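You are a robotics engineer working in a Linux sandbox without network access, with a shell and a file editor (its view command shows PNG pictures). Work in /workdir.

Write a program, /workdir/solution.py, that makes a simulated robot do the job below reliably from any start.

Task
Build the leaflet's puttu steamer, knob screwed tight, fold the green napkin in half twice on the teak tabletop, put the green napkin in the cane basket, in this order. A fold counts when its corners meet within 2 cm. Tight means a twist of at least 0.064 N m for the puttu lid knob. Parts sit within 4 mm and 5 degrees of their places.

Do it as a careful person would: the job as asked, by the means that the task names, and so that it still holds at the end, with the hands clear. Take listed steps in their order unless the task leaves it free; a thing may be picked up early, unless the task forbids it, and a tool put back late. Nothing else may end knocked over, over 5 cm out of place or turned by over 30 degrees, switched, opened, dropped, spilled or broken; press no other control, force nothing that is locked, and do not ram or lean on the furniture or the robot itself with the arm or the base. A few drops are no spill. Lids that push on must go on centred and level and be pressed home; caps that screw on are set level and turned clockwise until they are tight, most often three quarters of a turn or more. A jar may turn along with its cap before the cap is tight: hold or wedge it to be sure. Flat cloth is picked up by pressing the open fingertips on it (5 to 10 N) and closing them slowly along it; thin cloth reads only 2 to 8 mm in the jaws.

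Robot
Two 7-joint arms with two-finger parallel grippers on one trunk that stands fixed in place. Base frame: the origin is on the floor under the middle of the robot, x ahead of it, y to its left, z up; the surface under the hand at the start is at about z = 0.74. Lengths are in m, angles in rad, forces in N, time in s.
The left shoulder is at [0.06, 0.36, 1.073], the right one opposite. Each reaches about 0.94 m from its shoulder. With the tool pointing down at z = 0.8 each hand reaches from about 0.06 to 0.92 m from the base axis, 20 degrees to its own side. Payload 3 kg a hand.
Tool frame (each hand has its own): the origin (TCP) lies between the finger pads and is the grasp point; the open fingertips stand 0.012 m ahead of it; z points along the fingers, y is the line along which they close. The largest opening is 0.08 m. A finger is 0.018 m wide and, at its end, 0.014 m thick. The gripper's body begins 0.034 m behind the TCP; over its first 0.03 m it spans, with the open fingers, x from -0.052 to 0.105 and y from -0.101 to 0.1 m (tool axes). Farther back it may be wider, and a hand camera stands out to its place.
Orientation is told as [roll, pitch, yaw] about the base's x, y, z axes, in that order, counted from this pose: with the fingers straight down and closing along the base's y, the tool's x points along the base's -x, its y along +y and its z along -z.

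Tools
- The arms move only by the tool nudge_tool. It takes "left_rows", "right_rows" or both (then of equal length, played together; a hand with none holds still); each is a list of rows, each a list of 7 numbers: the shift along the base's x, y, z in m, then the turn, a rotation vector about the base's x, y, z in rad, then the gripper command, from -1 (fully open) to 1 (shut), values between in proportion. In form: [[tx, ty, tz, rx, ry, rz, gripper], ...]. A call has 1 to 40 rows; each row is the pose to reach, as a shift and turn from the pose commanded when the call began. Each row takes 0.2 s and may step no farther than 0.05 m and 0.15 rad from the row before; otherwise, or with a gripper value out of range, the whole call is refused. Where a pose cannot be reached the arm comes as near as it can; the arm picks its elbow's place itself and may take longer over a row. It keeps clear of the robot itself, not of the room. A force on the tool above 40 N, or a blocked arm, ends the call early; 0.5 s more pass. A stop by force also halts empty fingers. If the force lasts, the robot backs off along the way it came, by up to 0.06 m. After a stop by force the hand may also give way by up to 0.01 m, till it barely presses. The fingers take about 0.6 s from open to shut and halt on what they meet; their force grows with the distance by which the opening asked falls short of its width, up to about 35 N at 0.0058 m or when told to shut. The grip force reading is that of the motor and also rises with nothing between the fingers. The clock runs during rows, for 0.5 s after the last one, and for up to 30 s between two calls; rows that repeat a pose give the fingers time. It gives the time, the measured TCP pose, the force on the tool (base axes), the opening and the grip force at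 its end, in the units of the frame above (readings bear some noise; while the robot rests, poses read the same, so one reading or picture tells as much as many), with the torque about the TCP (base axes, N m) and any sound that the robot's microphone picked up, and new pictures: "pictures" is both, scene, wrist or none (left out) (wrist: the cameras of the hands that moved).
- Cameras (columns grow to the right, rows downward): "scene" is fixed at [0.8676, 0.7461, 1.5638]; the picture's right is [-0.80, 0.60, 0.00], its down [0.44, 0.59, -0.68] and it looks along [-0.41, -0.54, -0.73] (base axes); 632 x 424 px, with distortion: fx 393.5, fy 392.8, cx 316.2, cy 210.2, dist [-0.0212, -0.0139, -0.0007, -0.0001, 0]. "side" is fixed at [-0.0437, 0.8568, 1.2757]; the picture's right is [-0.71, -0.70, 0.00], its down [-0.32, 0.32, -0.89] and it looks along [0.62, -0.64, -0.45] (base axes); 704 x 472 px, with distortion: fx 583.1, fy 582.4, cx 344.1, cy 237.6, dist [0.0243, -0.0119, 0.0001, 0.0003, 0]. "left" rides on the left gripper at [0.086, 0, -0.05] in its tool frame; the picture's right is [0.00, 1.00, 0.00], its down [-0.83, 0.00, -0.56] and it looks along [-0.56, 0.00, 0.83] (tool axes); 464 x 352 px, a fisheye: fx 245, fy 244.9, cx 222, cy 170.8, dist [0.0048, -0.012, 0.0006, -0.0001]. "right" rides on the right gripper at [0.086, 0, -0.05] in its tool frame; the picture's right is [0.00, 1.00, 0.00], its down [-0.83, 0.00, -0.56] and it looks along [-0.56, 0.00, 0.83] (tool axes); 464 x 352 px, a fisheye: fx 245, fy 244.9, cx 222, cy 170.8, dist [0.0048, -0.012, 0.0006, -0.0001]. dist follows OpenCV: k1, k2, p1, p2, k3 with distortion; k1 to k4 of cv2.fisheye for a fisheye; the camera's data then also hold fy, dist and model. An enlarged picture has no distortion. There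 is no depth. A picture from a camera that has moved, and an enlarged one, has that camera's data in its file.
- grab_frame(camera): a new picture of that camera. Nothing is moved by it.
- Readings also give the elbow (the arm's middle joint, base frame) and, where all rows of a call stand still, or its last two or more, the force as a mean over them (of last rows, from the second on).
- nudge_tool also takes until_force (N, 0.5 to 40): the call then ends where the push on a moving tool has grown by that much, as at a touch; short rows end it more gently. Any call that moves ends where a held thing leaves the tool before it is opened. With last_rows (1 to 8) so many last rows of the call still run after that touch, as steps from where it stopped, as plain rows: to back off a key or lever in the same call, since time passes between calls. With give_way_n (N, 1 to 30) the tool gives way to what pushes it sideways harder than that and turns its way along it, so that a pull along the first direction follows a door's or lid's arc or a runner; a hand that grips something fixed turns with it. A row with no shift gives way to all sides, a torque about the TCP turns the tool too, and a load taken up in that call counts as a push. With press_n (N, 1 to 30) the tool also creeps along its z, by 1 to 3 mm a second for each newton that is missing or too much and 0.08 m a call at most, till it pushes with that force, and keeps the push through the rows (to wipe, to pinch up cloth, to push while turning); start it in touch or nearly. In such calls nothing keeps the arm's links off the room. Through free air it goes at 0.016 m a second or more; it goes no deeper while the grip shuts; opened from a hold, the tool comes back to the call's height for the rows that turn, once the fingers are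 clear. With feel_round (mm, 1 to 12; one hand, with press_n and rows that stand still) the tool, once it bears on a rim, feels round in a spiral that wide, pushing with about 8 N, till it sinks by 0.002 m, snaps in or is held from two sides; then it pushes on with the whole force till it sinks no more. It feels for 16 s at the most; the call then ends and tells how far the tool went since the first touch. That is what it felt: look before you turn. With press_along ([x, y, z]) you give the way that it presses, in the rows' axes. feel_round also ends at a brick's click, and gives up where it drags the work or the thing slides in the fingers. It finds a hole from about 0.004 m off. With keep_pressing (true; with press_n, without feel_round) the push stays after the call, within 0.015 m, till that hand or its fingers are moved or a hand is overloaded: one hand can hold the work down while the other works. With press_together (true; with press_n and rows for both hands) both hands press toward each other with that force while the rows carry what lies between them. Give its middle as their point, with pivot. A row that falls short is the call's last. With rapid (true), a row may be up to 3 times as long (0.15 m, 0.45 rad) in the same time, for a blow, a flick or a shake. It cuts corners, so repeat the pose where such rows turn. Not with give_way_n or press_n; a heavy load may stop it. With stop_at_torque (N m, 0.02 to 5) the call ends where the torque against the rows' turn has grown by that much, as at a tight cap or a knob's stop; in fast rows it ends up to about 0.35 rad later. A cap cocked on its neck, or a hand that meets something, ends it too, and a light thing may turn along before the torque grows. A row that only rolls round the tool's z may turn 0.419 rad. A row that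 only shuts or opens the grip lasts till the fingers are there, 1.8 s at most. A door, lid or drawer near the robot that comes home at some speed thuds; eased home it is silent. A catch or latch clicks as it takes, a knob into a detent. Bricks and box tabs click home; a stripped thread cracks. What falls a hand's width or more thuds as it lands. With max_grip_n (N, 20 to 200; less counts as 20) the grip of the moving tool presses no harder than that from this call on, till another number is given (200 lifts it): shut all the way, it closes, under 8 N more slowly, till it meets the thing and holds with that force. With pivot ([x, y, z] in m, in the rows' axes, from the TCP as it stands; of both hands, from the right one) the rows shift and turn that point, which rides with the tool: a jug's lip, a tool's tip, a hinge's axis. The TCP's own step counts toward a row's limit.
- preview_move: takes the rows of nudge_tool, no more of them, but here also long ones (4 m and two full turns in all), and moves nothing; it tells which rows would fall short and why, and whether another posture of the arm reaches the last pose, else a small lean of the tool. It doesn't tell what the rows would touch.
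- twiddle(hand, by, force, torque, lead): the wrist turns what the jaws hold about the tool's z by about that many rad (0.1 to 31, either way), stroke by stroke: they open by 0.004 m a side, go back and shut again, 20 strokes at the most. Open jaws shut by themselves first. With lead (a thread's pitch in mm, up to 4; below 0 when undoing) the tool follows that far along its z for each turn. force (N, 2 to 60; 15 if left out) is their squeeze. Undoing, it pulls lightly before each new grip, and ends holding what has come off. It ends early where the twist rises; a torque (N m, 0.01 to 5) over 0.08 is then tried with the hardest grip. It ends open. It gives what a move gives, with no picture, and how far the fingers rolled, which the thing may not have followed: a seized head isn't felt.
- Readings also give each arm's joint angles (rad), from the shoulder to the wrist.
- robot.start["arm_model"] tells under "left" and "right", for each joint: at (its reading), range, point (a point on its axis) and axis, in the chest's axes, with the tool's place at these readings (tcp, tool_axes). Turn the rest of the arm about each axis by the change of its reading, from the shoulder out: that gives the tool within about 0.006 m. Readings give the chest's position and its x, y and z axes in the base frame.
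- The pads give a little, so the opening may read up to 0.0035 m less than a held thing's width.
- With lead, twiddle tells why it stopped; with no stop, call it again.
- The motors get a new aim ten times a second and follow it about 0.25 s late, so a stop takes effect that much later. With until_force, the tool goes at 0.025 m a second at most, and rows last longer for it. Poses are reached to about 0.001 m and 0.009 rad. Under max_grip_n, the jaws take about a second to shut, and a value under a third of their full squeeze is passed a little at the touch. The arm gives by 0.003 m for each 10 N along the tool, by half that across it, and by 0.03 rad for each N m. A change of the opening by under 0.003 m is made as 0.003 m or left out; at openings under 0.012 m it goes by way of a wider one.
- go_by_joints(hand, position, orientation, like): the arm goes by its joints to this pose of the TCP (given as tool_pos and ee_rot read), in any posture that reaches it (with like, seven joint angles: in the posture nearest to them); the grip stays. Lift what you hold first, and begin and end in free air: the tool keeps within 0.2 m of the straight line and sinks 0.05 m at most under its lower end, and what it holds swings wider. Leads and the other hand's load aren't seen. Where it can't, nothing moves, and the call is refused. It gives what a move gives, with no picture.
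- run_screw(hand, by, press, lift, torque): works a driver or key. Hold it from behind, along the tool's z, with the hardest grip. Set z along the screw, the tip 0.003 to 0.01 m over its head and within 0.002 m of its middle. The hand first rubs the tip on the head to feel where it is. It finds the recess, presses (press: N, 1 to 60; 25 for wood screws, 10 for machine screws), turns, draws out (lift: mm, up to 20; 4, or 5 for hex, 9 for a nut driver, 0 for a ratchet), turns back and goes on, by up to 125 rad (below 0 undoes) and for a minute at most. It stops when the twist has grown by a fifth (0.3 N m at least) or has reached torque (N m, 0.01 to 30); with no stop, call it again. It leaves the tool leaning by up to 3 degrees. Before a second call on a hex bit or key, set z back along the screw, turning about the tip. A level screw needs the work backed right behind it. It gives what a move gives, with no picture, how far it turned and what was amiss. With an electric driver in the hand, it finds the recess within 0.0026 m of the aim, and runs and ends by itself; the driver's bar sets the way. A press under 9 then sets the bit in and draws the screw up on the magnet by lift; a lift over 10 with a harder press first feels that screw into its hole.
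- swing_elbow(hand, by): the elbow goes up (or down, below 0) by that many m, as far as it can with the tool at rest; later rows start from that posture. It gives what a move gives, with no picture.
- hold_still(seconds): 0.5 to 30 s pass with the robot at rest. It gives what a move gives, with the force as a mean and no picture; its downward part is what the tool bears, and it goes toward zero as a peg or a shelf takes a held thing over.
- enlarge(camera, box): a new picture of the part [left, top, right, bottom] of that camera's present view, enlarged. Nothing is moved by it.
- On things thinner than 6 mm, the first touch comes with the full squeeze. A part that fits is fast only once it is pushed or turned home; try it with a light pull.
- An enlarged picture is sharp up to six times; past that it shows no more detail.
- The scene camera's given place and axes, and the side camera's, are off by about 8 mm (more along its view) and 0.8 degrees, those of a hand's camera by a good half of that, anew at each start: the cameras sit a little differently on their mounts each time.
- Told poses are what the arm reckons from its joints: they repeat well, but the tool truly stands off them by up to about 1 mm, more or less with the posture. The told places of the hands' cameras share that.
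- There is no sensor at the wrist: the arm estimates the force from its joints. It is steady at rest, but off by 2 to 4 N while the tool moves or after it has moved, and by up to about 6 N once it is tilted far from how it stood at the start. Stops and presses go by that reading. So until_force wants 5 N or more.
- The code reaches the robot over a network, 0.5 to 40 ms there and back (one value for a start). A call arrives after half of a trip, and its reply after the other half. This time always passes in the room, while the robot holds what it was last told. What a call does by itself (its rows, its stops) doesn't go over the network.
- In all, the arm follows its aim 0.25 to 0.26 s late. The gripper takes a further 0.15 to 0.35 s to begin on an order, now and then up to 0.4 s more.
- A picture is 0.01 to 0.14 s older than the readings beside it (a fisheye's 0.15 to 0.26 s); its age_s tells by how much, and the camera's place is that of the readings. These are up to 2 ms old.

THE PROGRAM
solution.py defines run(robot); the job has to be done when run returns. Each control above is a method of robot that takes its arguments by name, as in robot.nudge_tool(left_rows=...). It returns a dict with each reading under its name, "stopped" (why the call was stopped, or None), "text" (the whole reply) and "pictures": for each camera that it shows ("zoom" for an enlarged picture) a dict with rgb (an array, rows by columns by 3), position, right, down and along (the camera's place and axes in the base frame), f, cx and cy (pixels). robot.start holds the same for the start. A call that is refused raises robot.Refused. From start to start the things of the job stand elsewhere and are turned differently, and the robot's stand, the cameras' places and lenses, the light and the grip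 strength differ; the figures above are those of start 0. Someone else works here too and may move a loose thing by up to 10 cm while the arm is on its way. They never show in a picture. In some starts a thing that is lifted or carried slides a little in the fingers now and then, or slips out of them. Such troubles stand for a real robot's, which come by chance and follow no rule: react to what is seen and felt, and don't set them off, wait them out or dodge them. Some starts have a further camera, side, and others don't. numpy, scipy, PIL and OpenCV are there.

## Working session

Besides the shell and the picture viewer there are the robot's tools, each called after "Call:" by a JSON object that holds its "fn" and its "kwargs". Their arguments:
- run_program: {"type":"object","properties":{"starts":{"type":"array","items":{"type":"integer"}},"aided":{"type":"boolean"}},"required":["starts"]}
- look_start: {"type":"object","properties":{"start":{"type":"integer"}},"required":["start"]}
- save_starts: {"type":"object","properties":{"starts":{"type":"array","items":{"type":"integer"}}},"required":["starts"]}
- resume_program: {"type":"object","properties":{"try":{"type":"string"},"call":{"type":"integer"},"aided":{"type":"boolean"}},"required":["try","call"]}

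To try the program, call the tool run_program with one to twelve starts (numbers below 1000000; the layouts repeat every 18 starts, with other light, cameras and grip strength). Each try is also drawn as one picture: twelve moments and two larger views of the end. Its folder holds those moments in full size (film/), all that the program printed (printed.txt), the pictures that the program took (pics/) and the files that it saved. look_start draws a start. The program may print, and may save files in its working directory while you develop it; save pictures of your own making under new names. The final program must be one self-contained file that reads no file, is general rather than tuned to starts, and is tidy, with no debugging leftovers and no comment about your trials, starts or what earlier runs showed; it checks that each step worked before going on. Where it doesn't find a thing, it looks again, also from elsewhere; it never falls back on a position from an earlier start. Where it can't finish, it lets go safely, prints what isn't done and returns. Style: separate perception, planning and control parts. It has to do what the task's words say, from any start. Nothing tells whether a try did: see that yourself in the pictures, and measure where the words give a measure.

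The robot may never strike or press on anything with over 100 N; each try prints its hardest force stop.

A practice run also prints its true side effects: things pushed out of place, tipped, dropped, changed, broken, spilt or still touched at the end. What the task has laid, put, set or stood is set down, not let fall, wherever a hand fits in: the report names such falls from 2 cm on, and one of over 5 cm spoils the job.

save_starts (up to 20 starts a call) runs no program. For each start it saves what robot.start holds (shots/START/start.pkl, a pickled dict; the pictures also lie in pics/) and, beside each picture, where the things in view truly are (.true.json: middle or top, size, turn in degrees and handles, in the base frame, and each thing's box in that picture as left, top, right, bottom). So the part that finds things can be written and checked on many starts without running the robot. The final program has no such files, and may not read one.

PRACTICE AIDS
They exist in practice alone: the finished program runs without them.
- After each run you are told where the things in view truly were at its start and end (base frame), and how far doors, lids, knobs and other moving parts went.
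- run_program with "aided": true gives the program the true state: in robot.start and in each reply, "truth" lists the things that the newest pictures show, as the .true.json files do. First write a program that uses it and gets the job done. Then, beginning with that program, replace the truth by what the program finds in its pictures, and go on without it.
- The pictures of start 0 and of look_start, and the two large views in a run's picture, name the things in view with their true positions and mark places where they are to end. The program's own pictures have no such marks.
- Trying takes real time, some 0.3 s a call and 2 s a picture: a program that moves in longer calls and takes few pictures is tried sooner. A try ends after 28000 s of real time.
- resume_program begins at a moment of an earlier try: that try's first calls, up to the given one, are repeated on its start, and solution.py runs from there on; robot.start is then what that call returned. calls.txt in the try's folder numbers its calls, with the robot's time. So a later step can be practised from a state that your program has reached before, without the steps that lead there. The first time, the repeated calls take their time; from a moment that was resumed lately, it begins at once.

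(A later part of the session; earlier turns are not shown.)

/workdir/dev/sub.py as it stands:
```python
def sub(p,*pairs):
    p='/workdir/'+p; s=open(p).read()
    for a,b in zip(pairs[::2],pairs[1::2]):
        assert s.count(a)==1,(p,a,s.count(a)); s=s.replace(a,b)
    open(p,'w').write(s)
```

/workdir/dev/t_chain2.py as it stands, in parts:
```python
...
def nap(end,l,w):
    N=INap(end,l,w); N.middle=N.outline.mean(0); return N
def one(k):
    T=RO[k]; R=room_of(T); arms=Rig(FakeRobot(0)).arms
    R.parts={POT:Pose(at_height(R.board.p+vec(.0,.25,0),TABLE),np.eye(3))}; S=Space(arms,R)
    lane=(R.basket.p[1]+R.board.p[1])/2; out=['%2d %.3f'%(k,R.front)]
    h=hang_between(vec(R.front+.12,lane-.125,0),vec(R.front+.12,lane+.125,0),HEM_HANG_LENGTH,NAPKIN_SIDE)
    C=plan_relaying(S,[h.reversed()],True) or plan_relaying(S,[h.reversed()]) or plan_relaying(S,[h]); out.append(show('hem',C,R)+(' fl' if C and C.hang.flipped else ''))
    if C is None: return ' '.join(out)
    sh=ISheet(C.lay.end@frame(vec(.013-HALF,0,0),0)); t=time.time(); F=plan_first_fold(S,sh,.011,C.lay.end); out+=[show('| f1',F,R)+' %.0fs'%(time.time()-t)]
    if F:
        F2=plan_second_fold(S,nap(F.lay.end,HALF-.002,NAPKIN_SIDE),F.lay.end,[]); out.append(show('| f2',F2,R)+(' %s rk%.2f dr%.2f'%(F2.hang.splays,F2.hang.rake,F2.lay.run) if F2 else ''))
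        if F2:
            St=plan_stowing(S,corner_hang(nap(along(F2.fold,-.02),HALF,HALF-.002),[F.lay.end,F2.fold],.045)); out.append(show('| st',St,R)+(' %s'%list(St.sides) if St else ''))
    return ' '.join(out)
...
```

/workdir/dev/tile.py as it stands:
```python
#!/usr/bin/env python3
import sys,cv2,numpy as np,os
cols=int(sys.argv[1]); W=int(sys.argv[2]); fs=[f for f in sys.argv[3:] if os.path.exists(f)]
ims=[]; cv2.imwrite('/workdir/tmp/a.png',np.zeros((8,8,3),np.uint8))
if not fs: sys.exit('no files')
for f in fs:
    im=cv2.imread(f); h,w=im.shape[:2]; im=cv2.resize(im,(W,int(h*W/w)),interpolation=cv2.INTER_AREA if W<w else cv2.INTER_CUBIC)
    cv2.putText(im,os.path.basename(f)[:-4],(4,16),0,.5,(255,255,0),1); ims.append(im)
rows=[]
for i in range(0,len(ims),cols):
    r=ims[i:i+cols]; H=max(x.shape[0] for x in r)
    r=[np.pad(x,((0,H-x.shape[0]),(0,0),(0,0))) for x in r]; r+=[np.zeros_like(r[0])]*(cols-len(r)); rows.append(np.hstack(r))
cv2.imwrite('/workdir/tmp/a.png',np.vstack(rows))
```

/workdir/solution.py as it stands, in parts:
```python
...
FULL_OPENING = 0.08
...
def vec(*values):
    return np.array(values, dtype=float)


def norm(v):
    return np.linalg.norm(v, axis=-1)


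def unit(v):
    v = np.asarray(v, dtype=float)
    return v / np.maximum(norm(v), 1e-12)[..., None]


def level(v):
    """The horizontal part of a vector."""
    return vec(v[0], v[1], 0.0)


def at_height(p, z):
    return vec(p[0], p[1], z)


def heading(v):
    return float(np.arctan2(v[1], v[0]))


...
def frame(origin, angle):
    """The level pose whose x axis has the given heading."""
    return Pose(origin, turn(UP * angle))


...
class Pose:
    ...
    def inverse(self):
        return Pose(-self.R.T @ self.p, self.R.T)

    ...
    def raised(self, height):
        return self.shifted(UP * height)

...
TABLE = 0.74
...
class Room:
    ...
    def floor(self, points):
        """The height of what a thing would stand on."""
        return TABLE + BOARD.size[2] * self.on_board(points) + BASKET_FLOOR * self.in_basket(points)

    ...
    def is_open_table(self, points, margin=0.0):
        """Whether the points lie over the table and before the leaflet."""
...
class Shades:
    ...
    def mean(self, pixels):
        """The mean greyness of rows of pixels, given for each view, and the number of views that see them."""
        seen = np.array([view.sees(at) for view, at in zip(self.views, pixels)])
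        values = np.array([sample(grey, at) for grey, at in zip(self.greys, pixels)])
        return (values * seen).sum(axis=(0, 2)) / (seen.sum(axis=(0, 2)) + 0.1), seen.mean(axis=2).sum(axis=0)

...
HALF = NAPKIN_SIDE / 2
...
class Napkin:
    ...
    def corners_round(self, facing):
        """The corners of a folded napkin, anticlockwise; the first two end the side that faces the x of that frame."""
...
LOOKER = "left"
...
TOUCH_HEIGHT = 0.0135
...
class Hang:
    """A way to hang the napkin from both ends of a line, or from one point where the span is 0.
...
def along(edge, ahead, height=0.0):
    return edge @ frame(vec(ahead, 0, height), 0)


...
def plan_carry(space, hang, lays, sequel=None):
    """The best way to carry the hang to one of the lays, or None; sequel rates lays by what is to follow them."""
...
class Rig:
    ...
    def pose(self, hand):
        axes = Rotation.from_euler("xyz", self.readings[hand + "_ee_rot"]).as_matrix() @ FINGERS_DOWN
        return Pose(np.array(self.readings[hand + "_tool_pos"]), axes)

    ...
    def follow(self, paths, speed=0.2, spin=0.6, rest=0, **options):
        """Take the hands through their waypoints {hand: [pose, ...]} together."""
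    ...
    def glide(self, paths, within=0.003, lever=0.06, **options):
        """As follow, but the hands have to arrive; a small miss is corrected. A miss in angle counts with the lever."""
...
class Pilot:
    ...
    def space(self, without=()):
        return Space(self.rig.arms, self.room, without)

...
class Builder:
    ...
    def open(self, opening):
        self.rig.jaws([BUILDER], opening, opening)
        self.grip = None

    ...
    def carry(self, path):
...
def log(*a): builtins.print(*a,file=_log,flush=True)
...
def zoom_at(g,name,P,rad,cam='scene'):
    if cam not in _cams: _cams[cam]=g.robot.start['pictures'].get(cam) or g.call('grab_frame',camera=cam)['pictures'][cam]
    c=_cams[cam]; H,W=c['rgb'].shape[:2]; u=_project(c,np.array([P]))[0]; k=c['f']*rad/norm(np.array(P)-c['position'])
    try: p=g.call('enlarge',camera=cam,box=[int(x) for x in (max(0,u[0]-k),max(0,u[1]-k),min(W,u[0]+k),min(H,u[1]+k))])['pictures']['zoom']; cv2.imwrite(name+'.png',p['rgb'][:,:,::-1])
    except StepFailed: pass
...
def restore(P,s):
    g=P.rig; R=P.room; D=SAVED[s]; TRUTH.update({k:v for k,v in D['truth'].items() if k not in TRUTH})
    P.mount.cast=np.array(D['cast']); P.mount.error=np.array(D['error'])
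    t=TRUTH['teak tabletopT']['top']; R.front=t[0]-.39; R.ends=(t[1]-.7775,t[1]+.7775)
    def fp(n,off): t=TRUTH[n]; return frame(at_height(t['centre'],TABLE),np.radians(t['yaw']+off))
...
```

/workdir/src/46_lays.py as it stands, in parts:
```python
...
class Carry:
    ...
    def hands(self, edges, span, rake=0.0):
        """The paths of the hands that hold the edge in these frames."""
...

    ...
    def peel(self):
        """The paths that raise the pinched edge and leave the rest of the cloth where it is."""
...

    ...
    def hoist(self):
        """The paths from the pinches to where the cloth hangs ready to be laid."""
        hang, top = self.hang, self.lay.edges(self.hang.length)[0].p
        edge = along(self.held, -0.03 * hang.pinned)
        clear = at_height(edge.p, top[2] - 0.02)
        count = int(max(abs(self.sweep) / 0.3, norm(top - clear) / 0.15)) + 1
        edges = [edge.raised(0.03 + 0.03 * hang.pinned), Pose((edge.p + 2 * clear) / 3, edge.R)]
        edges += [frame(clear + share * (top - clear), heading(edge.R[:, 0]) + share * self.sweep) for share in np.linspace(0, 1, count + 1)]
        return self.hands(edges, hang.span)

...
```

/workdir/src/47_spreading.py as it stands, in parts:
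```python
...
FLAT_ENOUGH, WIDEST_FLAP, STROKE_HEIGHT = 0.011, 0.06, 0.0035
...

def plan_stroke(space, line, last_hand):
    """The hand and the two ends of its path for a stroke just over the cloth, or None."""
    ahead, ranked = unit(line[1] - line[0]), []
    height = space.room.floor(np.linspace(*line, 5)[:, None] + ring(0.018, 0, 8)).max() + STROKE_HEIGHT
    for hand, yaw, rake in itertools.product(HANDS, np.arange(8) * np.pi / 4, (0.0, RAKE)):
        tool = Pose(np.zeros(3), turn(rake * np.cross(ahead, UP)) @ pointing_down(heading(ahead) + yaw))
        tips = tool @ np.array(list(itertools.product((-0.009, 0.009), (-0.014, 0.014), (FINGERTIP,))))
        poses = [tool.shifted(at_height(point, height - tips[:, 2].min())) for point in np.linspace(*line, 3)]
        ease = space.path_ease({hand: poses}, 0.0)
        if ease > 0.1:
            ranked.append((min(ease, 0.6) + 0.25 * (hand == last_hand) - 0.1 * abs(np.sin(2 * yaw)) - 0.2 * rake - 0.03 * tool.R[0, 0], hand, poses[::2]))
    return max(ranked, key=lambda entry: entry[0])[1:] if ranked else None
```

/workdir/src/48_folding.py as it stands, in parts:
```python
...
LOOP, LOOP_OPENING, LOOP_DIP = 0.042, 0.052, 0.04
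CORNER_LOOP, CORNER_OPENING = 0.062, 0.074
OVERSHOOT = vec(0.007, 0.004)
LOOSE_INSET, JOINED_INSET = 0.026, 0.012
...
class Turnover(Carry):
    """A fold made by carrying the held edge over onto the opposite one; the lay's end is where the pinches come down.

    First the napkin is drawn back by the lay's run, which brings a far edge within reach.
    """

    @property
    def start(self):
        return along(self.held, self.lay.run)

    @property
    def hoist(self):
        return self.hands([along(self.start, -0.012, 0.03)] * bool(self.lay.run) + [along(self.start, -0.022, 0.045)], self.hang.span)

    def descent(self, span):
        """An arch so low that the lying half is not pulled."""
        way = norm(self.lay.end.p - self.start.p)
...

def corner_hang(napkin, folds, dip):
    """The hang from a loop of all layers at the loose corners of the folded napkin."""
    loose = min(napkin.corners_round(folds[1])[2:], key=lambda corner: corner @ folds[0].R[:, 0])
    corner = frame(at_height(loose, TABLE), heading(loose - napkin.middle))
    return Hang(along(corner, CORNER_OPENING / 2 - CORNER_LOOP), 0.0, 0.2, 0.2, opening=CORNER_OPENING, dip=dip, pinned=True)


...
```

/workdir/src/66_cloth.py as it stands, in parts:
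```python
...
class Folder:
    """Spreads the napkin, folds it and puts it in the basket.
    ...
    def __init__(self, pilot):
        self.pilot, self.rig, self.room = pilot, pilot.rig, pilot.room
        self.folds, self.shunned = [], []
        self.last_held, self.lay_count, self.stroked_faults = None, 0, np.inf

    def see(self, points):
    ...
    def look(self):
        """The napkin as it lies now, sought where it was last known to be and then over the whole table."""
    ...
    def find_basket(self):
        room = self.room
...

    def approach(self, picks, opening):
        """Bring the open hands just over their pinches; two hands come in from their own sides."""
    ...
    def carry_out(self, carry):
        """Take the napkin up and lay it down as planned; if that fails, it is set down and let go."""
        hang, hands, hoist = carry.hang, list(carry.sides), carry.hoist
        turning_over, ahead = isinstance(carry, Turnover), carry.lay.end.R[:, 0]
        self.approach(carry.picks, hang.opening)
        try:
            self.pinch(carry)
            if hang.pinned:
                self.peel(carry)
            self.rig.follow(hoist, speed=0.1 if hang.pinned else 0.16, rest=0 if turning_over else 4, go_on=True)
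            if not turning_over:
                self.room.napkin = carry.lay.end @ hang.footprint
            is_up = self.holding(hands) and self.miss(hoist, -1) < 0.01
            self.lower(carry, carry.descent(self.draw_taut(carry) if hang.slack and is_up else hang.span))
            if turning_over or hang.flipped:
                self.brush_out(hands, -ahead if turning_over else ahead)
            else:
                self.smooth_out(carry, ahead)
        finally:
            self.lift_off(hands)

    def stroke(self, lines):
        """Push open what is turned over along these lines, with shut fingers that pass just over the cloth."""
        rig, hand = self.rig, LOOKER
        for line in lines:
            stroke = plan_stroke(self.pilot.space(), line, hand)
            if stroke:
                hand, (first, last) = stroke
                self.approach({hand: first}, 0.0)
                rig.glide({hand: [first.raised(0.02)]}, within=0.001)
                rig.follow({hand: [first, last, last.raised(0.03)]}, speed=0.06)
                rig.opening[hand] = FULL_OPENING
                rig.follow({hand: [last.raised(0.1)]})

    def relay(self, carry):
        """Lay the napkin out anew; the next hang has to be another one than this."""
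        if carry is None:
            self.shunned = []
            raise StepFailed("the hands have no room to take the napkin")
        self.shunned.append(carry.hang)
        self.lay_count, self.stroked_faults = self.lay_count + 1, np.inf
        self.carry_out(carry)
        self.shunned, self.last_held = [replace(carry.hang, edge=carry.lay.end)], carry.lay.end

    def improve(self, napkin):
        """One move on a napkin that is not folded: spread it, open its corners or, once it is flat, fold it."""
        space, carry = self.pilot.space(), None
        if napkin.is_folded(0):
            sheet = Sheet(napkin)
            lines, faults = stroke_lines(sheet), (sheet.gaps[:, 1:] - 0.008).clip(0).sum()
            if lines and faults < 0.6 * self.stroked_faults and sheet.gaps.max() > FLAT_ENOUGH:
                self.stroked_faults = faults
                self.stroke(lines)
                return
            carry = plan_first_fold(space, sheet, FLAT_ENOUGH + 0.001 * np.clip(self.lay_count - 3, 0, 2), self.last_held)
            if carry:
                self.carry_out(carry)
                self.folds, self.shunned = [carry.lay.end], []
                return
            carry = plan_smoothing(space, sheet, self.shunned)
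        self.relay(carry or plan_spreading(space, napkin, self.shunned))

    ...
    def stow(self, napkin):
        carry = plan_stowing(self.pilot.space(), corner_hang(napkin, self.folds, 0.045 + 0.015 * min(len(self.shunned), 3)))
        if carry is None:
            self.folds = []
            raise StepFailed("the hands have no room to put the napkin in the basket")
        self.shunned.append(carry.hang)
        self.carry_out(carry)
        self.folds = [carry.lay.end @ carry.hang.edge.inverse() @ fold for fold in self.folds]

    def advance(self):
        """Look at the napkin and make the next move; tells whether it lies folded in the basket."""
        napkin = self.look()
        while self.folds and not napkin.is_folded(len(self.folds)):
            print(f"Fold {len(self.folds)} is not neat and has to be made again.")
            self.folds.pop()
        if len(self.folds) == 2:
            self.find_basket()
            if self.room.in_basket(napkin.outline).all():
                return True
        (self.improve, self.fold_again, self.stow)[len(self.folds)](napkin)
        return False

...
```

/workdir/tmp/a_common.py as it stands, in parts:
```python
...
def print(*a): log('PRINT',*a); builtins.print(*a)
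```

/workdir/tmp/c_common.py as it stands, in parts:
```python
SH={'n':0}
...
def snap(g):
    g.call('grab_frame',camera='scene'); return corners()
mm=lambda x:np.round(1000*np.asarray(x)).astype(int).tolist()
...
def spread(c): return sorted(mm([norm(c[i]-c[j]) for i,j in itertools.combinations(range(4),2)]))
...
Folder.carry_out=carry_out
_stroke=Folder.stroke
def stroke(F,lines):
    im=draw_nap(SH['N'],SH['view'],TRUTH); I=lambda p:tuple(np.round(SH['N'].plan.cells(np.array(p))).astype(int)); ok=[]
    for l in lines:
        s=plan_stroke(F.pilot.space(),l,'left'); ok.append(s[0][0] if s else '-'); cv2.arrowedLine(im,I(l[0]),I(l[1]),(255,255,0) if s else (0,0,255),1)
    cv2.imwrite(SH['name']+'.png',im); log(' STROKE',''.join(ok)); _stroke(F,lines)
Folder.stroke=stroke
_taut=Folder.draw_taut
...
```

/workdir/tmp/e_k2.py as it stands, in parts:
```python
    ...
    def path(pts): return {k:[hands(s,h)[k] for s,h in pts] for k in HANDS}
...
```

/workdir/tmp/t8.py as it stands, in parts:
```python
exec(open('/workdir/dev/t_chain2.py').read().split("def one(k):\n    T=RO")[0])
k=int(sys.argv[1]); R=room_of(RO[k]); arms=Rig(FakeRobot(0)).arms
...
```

```bash
cd /workdir && cp -r src tmp/src_061 && python - <<'E'
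import sys; sys.path.insert(0,'dev')
from sub import sub
s=open('src/48_folding.py').read()
i=s.index('def corner_hang')
s=s[:i]+'''def plan_ironing(space, napkin, folds):
    """The stroke that flattens the loose corners of the napkin, which is folded twice."""
    loose = min(napkin.corners_round(folds[1])[2:], key=lambda corner: corner @ folds[0].R[:, 0])
    outward = unit(level(loose - napkin.middle))
    strokes = (plan_stroke(space, loose + np.outer((-0.08, beyond), outward), IRON_HEIGHT) for beyond in (0.015, 0.0, -0.012))
    return next(filter(None, strokes), None)


def spine_hang(napkin, first_fold):
    """The hang from a loop of all layers at the middle of the first fold, which leaves the loose corners untouched."""
    first, second = napkin.corners_round(first_fold)[:2]
    edge = frame(at_height((first + second) / 2, TABLE), heading(second - first) - np.pi / 2)
    return Hang(along(edge, LOOP_OPENING / 2 - LOOP), 0.0, HALF - 0.035, HALF, opening=LOOP_OPENING, dip=LOOP_DIP, pinned=True)


class Stowing(Lay):
    """A lay that comes down outside the basket and draws the cloth in over the rim, so that its layers trail flat."""

    def edges(self, length):
        stops = [(-self.run, length + 0.04), (0.07 - self.run, length - 0.03), (-0.15, 0.08), (-0.04, 0.07), (0, 0.04), (0, TOUCH_HEIGHT + 0.004)]
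        return [along(self.end, x, z - TOUCH_HEIGHT) for x, z in stops]


def plan_stowing(space, hang):
    """The carry that lays the folded napkin squarely in the basket."""
    room, lays = space.room, []
    for quarter, skew, side in itertools.product(range(4), (-0.08, 0, 0.08), (-0.008, 0, 0.008)):
        end = room.basket @ frame(np.zeros(3), quarter * np.pi / 2 + skew) @ frame(vec(0.06, side, 0), 0)
        off_table = not room.is_open_table(end @ vec(-0.25, 0, 0))
        lays.append(Stowing(end, 0.29, -2 * abs(skew) - 20 * abs(side) - 0.5 * off_table))
    return plan_carry(space, hang, lambda: lays)


'''
s=s.replace("CORNER_LOOP, CORNER_OPENING = 0.062, 0.074\n","IRON_HEIGHT = 0.005\n")
open('src/48_folding.py','w').write(s)
sub('src/47_spreading.py','def plan_stroke(space, line, last_hand):','def plan_stroke(space, line, hover, last_hand=None):',".max() + STROKE_HEIGHT",".max() + hover")
sub('src/66_cloth.py','''    def stroke(self, lines):
        """Push open what is turned over along these lines, with shut fingers that pass just over the cloth."""
        rig, hand = self.rig, LOOKER
        for line in lines:
            stroke = plan_stroke(self.pilot.space(), line, hand)
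            if stroke:
                hand, (first, last) = stroke
                self.approach({hand: first}, 0.0)
                rig.glide({hand: [first.raised(0.02)]}, within=0.001)
                rig.follow({hand: [first, last, last.raised(0.03)]}, speed=0.06)
                rig.opening[hand] = FULL_OPENING
                rig.follow({hand: [last.raised(0.1)]})
''','''    def stroke(self, hand, path):
        """Pass the shut fingers just over the cloth."""
        rig, (first, last) = self.rig, path
        self.approach({hand: first}, 0.0)
        rig.glide({hand: [first.raised(0.02)]}, within=0.001)
        rig.follow({hand: [first, last, last.raised(0.03)]}, speed=0.06)
        rig.opening[hand] = FULL_OPENING
        rig.follow({hand: [last.raised(0.1)]})

    def open_flaps(self, lines):
        hand = LOOKER
        for line in lines:
            if stroke := plan_stroke(self.pilot.space(), line, STROKE_HEIGHT, hand):
                hand = stroke[0]
                self.stroke(*stroke)

    def iron(self, napkin):
        self.ironed = True
        if stroke := plan_ironing(self.pilot.space(), napkin, self.folds):
            self.stroke(*stroke)
''',
"                self.stroke(lines)\n","                self.open_flaps(lines)\n",
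"corner_hang(napkin, self.folds, 0.045 + 0.015 * min(len(self.shunned), 3))","spine_hang(napkin, self.folds[0])",
"        self.shunned.append(carry.hang)\n        self.carry_out(carry)\n        self.folds = [carry.lay.end @","        self.carry_out(carry)\n        self.folds = [carry.lay.end @",
"        self.last_held, self.lay_count, self.stroked_faults = None, 0, np.inf\n","        self.last_held, self.lay_count, self.stroked_faults, self.ironed = None, 0, np.inf, False\n",
"        self.approach(carry.picks, hang.opening)\n        try:","        self.approach(carry.picks, hang.opening)\n        self.ironed = False\n        try:",
'''        if len(self.folds) == 2:
            self.find_basket()''','''        if len(self.folds) == 2 and not self.ironed:
            self.iron(napkin)
            return False
        if len(self.folds) == 2:
            self.find_basket()''')
sub('tmp/c_common.py',"_stroke=Folder.stroke","_stroke=Folder.open_flaps","plan_stroke(F.pilot.space(),l,'left')","plan_stroke(F.pilot.space(),l,STROKE_HEIGHT,'left')","Folder.stroke=stroke","""Folder.open_flaps=stroke
_iron=Folder.iron
def iron(F,N):
    s=plan_ironing(F.pilot.space(),N,F.folds); log(' IRON',s and (s[0][0],mm(norm(s[1][1].p-s[1][0].p)))); _iron(F,N)
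Folder.iron=iron""")
sub('dev/t_chain2.py',"corner_hang(nap(along(F2.fold,-.02),HALF,HALF-.002),[F.lay.end,F2.fold],.045)","spine_hang(nap(along(F2.fold,-.02),HALF,HALF-.002),F.lay.end)")
E
cat > tmp/e_s3.py <<'E'
def st(F,tag):
    c=snap(F.rig); q=F.folds[-1].inverse()@c; log(tag,'x',mm(q[:,0]-q[:,0].mean()),'y',mm(q[:,1]-q[:,1].mean()),'z',mm(c[:,2]-F.room.floor(c)),'d',spread(c),'#%d'%F.rig.ncall)
_lower=Folder.lower
def lower(F,C,d):
    if len(F.folds)==2:
        st(F,'  hangs'); zoom_at(F.rig,SH['name']+'_h',F.rig.pose(list(d)[0]).p-[0,0,.08],.16)
    _lower(F,C,d)
    if len(F.folds)==2: st(F,'  laid')
Folder.lower=lower
@guarded
def run(P):
    restore(P,145); g=P.rig; R=P.room; F=Folder(P); c=snap(g); N=F.look()
    F.folds=[frame(N.middle,heading(N.middle-c.mean(0)))]
    for i in range(7):
        try:
            if F.advance(): break
        except StepFailed as e: print(e)
        if F.folds: st(F,'now')
        if time.time()-T0>600: break
E
cat tmp/saved.py tmp/a_common.py tmp/c_common.py tmp/e_s3.py | dev/exp.sh; python dev/lint.py solution.py | grep UNDEF; python dev/t_chain2.py 0 3 8 10 14 15 | cut -d'|' -f1,4
```

```text
 0 0.295 hem 0>0(0.40,0.02)P m0.6 e0.8 fl | st -97>-97(0.18,-0.37) m0.0 e1.0 ['right']
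 3 0.295 hem 0>0(0.40,0.07)P m1.0 e0.9 fl | st -98>-84(0.24,-0.34) m0.0 e0.6 ['right']
 8 0.345 hem 0>0(0.39,0.15)P m0.7 e0.8 fl | st 83>94(0.17,-0.11) m0.0 e1.0 ['left']
10 0.295 hem 0>-15(0.40,0.16)P m0.9 e0.8 fl | st 83>82(0.16,-0.08) m0.0 e1.0 ['right']
14 0.345 hem 0>0(0.36,0.21)P m0.7 e0.9 fl | st -90>-89(0.25,-0.21) m0.0 e1.0 ['right']
15 0.245 hem 0>0(0.42,0.20)P m-0.1 e0.6 fl | st -98>-58(0.23,-0.21) m0.0 e1.0 ['left']
```

Call:
{"fn": "resume_program", "kwargs": {"try": "046_start145", "call": 98, "aided": true}}

```text
start 145: the program ran to its end; ended at 349 s after 129 calls; force stops 2, the hardest at 40 N; side effects: none; picture: runs/062_start145/film.png
truly, at the start (base frame, m): puttu pot middle [0.554, 0.429, 0.799], turned -33.0 degrees; steam nozzle middle [0.418, 0.459, 0.772], turned 89.0 degrees; sieve disc middle [0.722, 0.517, 0.761], turned 92.0 degrees; puttu cup lid middle [0.609, 0.65, 0.77], turned -153.0 degrees; puttu cup middle [0.465, 0.613, 0.781], turned 179.0 degrees; puttu lid knob middle [0.409, 0.549, 0.759], turned 89.0 degrees; green napkin middle [0.589, 0.264, 0.764], its own corners [[0.602, 0.25, 0.742], [0.609, 0.36, 0.741], [0.546, 0.336, 0.743], [0.598, 0.119, 0.747]], 18% lying open; teak tabletop top [0.735, 0.203, 0.74], turned -90.0 degrees; cane basket top [0.511, -0.165, 0.745], turned -77.0 degrees; cane basket middle [0.511, -0.165, 0.757], turned -77.0 degrees; yellow prep board middle [0.544, 0.537, 0.745], turned -91.0 degrees
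truly, at the end (base frame, m): puttu pot middle [0.442, 0.844, 0.789], turned -26.0 degrees; steam nozzle middle [0.418, 0.459, 0.772], turned 89.0 degrees; sieve disc middle [0.722, 0.517, 0.761], turned 92.0 degrees; puttu cup lid middle [0.609, 0.65, 0.77], turned -153.0 degrees; puttu cup middle [0.465, 0.613, 0.781], turned 179.0 degrees; puttu lid knob middle [0.409, 0.549, 0.759], turned 89.0 degrees; green napkin middle [0.683, 0.235, 0.747], its own corners [[0.772, 0.309, 0.743], [0.793, 0.298, 0.749], [0.774, 0.3, 0.753], [0.766, 0.296, 0.741]], 24% lying open; teak tabletop top [0.735, 0.203, 0.74], turned -90.0 degrees; cane basket top [0.511, -0.165, 0.745], turned -77.0 degrees; cane basket middle [0.511, -0.165, 0.757], turned -77.0 degrees; yellow prep board middle [0.544, 0.537, 0.745], turned -91.0 degrees; red nonstick pan middle [0.74, 0.203, 0.457], turned -90.0 degrees; small white board middle [0.74, -0.148, 0.57], turned -90.0 degrees
a layer stayed on the table
a layer stayed on the table
a layer stayed on the table
```

```bash
cd /workdir; cut -c1-170 runs/062_start145/log.txt | grep -v "^LOOK n0[12]"; python dev/tile.py 4 420 runs/062_start145/n0[4-9].png runs/062_start145/n0[4-9]_[hs].png
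```

```text
 PLAN turn span 0.129 -180>-179 [354, 196] run 0.02 rake 0.00 (0.15, 0.0) lr
  #18 t=199.0 nudge_tool stopped in row 3 (left hand): the force on the tool passed its limit at 40 N (the readings are from after the stop); the commanded pose is now th
  #21 t=201.5 nudge_tool stopped in row 3 (left hand): the force on the tool passed its limit at 40 N (the readings are from after the stop); the commanded pose is now th
  pinch [0.0035, 0.004] z [-0.1, -0.2] #24
  covered 0.00
  covered 0.00
  #31 t=214.8 nudge_tool right hand out of reach, approached as far as the arm can: row 1 (row 1: the arm is stretched; short by 0.009 m and 0.0 rad)
  brush 0.028 open 0.040
now x [-2, -12, 11, 2] y [-8, 2, 3, 2] z [5, 15, 28, 1] d [11, 17, 20, 26, 28, 29] #34
LOOK n03 0.24 f2 1 [188, 187] d [11, 17, 20, 26, 28, 29] z [4, 14, 27, 0] #39 t224 real 122
 IRON ('l', 95)
now x [5, -15, 1, 8] y [-7, 4, 0, 3] z [5, 12, 13, 1] d [11, 11, 14, 17, 24, 26] #45
LOOK n04 0.24 f2 1 [194, 187] d [11, 11, 14, 17, 24, 26] z [4, 11, 12, 0] #50 t239 real 144
 PLAN stow span 0.000 -97>-76 [180, -224] run 0.29 rake 0.00  l
  pinch [0.003] z [0.3] #59
  covered 0.63
PRINT a layer stayed on the table
now x [4, -15, 2, 8] y [-7, 3, 0, 5] z [4, 12, 14, 1] d [12, 13, 15, 17, 23, 26] #66
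LOOK n05 0.24 f2 1 [195, 184] d [12, 13, 15, 17, 23, 26] z [3, 11, 13, 0] #70 t265 real 201
 IRON ('l', 95)
now x [5, -16, 2, 10] y [-7, 4, -2, 5] z [2, 10, 13, 1] d [12, 13, 16, 19, 25, 28] #76
LOOK n06 0.24 f2 1 [195, 187] d [12, 13, 16, 19, 25, 28] z [1, 9, 12, 0] #81 t281 real 226
 PLAN stow span 0.000 -104>-76 [180, -224] run 0.29 rake 0.00  l
  pinch [0.005] z [0.2] #90
  covered 0.15
PRINT a layer stayed on the table
now x [5, -17, 2, 10] y [-8, 3, 0, 5] z [3, 9, 13, 1] d [13, 14, 15, 20, 25, 28] #97
LOOK n07 0.24 f2 1 [196, 186] d [13, 14, 15, 20, 25, 28] z [2, 8, 12, 0] #101 t307 real 308
 IRON ('l', 95)
now x [4, -16, 1, 11] y [-7, 3, -1, 5] z [2, 9, 13, 1] d [13, 13, 16, 19, 24, 28] #107
LOOK n08 0.24 f2 1 [196, 184] d [13, 13, 16, 19, 24, 28] z [1, 8, 12, 0] #112 t324 real 342
 PLAN stow span 0.000 -105>-76 [180, -224] run 0.29 rake 0.00  l
  pinch [0.004] z [0.1] #122
  covered 0.32
PRINT a layer stayed on the table
now x [4, -17, 2, 10] y [-8, 3, 1, 5] z [3, 9, 13, 1] d [14, 14, 15, 20, 24, 28] #129
end t 348.8 real 421
```

View /workdir/tmp/a.png

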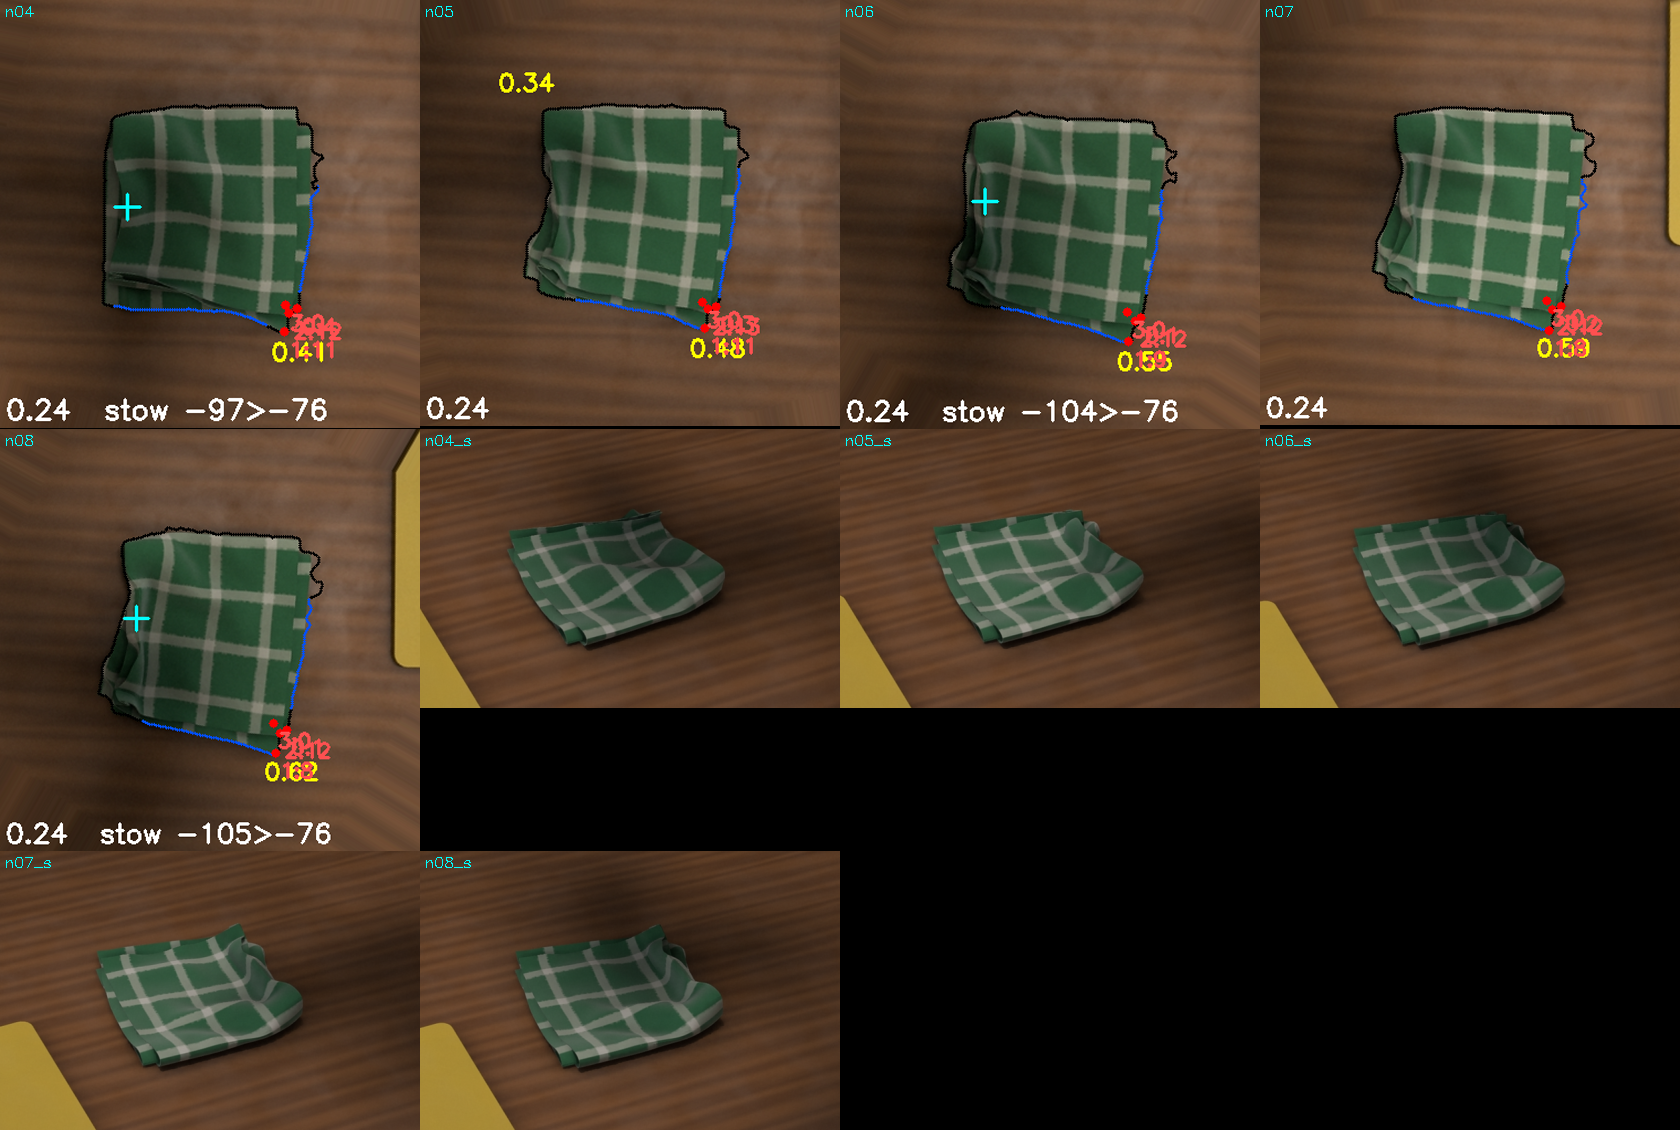

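```bash
cd /workdir && ls runs/062_start145/pics/*left.png; python dev/tile.py 3 560 $(ls runs/062_start145/pics/*left.png | tail -3)
```

```text
runs/062_start145/pics/126_left.png
runs/062_start145/pics/149_left.png
runs/062_start145/pics/187_left.png
runs/062_start145/pics/220_left.png
runs/062_start145/pics/253_left.png
```

View /workdir/tmp/a.png

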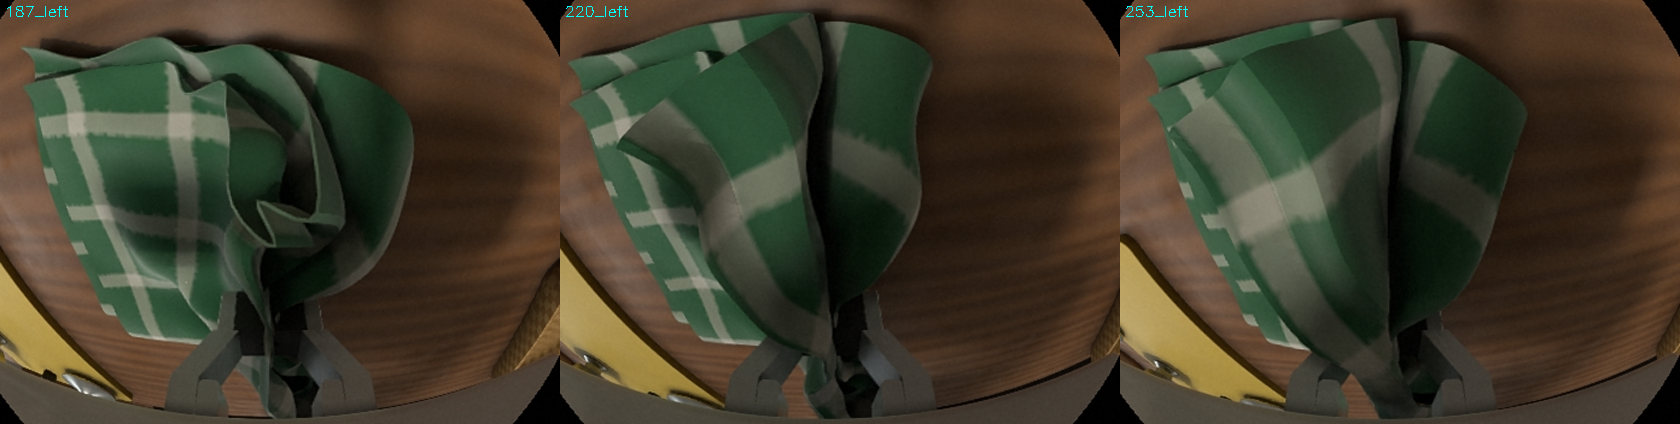

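```bash
cd /workdir && python - <<'E'
import sys; sys.path.insert(0,'dev')
from sub import sub
s=open('src/46_lays.py').read()
i=s.index('    @property\n    def peel'); j=s.index('    @property\n    def hoist')
block=s[i:j]; s=s[:i]+s[j:]; open('src/46_lays.py','w').write(s)
sub('src/48_folding.py','''    @property
    def hoist(self):
        return self.hands([along(self.start, -0.012''',block+'''    @property
    def hoist(self):
        return self.hands([along(self.start, -0.012''')
sub('src/66_cloth.py',"            if hang.pinned:\n                self.peel(carry)","            if turning_over:\n                self.peel(carry)")
sub('src/46_lays.py',"        edge = along(self.held, -0.03 * hang.pinned)\n","        edge = along(self.held, -0.02 * hang.pinned)\n","edge.raised(0.03 + 0.03 * hang.pinned)","edge.raised(0.03 + 0.015 * hang.pinned)")
E
cat tmp/saved.py tmp/a_common.py tmp/c_common.py tmp/e_s3.py | dev/exp.sh; python dev/lint.py solution.py | grep UNDEF
```

```text
(no output)
```

Call:
{"fn": "resume_program", "kwargs": {"try": "046_start145", "call": 98, "aided": true}}

```text
start 145: the program ran to its end; ended at 289 s after 88 calls; force stops 2, the hardest at 40 N; side effects: none; picture: runs/063_start145/film.png
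truly, at the start (base frame, m): puttu pot middle [0.554, 0.429, 0.799], turned -33.0 degrees; steam nozzle middle [0.418, 0.459, 0.772], turned 89.0 degrees; sieve disc middle [0.722, 0.517, 0.761], turned 92.0 degrees; puttu cup lid middle [0.609, 0.65, 0.77], turned -153.0 degrees; puttu cup middle [0.465, 0.613, 0.781], turned 179.0 degrees; puttu lid knob middle [0.409, 0.549, 0.759], turned 89.0 degrees; green napkin middle [0.589, 0.264, 0.764], its own corners [[0.602, 0.25, 0.742], [0.609, 0.36, 0.741], [0.546, 0.336, 0.743], [0.598, 0.119, 0.747]], 18% lying open; teak tabletop top [0.735, 0.203, 0.74], turned -90.0 degrees; cane basket top [0.511, -0.165, 0.745], turned -77.0 degrees; cane basket middle [0.511, -0.165, 0.757], turned -77.0 degrees; yellow prep board middle [0.544, 0.537, 0.745], turned -91.0 degrees
truly, at the end (base frame, m): puttu pot middle [0.442, 0.844, 0.789], turned -26.0 degrees; steam nozzle middle [0.418, 0.459, 0.772], turned 89.0 degrees; sieve disc middle [0.722, 0.517, 0.761], turned 92.0 degrees; puttu cup lid middle [0.609, 0.65, 0.77], turned -153.0 degrees; puttu cup middle [0.465, 0.613, 0.781], turned 179.0 degrees; puttu lid knob middle [0.409, 0.549, 0.759], turned 89.0 degrees; green napkin middle [0.512, -0.175, 0.75], its own corners [[0.575, -0.075, 0.746], [0.57, -0.075, 0.757], [0.569, -0.079, 0.759], [0.558, -0.07, 0.746]], 24% lying open; teak tabletop top [0.735, 0.203, 0.74], turned -90.0 degrees; cane basket top [0.511, -0.165, 0.745], turned -77.0 degrees; cane basket middle [0.511, -0.165, 0.757], turned -77.0 degrees
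```

```bash
cd /workdir; cut -c1-170 runs/063_start145/log.txt | grep -v "^LOOK n0[12]"; python dev/tile.py 4 420 runs/063_start145/n0[4-9].png runs/063_start145/n0[4-9]_[hs].png
```

```text
 PLAN turn span 0.129 -180>-179 [353, 196] run 0.02 rake 0.00 (0.15, 0.0) lr
  #18 t=199.0 nudge_tool stopped in row 4 (left hand): the force on the tool passed its limit at 40 N (the readings are from after the stop); the commanded pose is now th
  #22 t=202.2 nudge_tool stopped in row 3 (left hand): the force on the tool passed its limit at 40 N (the readings are from after the stop); the commanded pose is now th
  pinch [0.004, 0.0035] z [-0.3, 0.2] #23
  covered 0.00
  covered 0.00
  #30 t=212.8 nudge_tool right hand out of reach, approached as far as the arm can: row 1 (row 1: the arm is stretched; short by 0.009 m and 0.0 rad)
  brush 0.028 open 0.040
now x [-8, 4, 12, -8] y [-7, -2, 8, 0] z [6, 18, 19, 3] d [8, 12, 18, 20, 27, 27] #33
LOOK n03 0.23 f2 1 [185, 170] d [8, 12, 18, 20, 27, 27] z [5, 17, 18, 2] #38 t222 real 126
 IRON ('l', 95)
now x [-1, 0, 2, -1] y [-5, 0, 4, 2] z [6, 12, 14, 3] d [5, 8, 8, 9, 12, 12] #44
LOOK n04 0.23 f2 1 [184, 172] d [5, 8, 8, 9, 12, 12] z [5, 11, 13, 2] #49 t237 real 156
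 PLAN stow span 0.000 -87>-76 [180, -224] run 0.29 rake 0.00  l
  pinch [0.0075] z [0.1] #61
  hangs x [-1, 0, -2, 3] y [7, 0, -23, 17] z [29, 33, 45, 29] d [8, 12, 19, 26, 34, 44] #63
  laid x [-7, 0, -1, 9] y [0, 1, 4, -5] z [1, 14, 14, 1] d [3, 15, 15, 17, 18, 19] #66
now x [-7, 0, -1, 8] y [2, 1, 4, -7] z [1, 14, 14, 1] d [3, 15, 15, 17, 18, 19] #70
LOOK n05 0.23 f2 1 [188, 170] d [3, 15, 15, 17, 18, 19] z [5, 18, 18, 5] #74 t272 real 328
 IRON ('l', 95)
now x [-7, -2, 0, 9] y [2, 1, 4, -7] z [1, 12, 14, 1] d [5, 12, 15, 17, 18, 19] #80
LOOK n06 0.23 f2 1 [188, 169] d [5, 12, 15, 17, 18, 19] z [5, 16, 18, 5] #85 t287 real 359
end t 289.0 real 363
```

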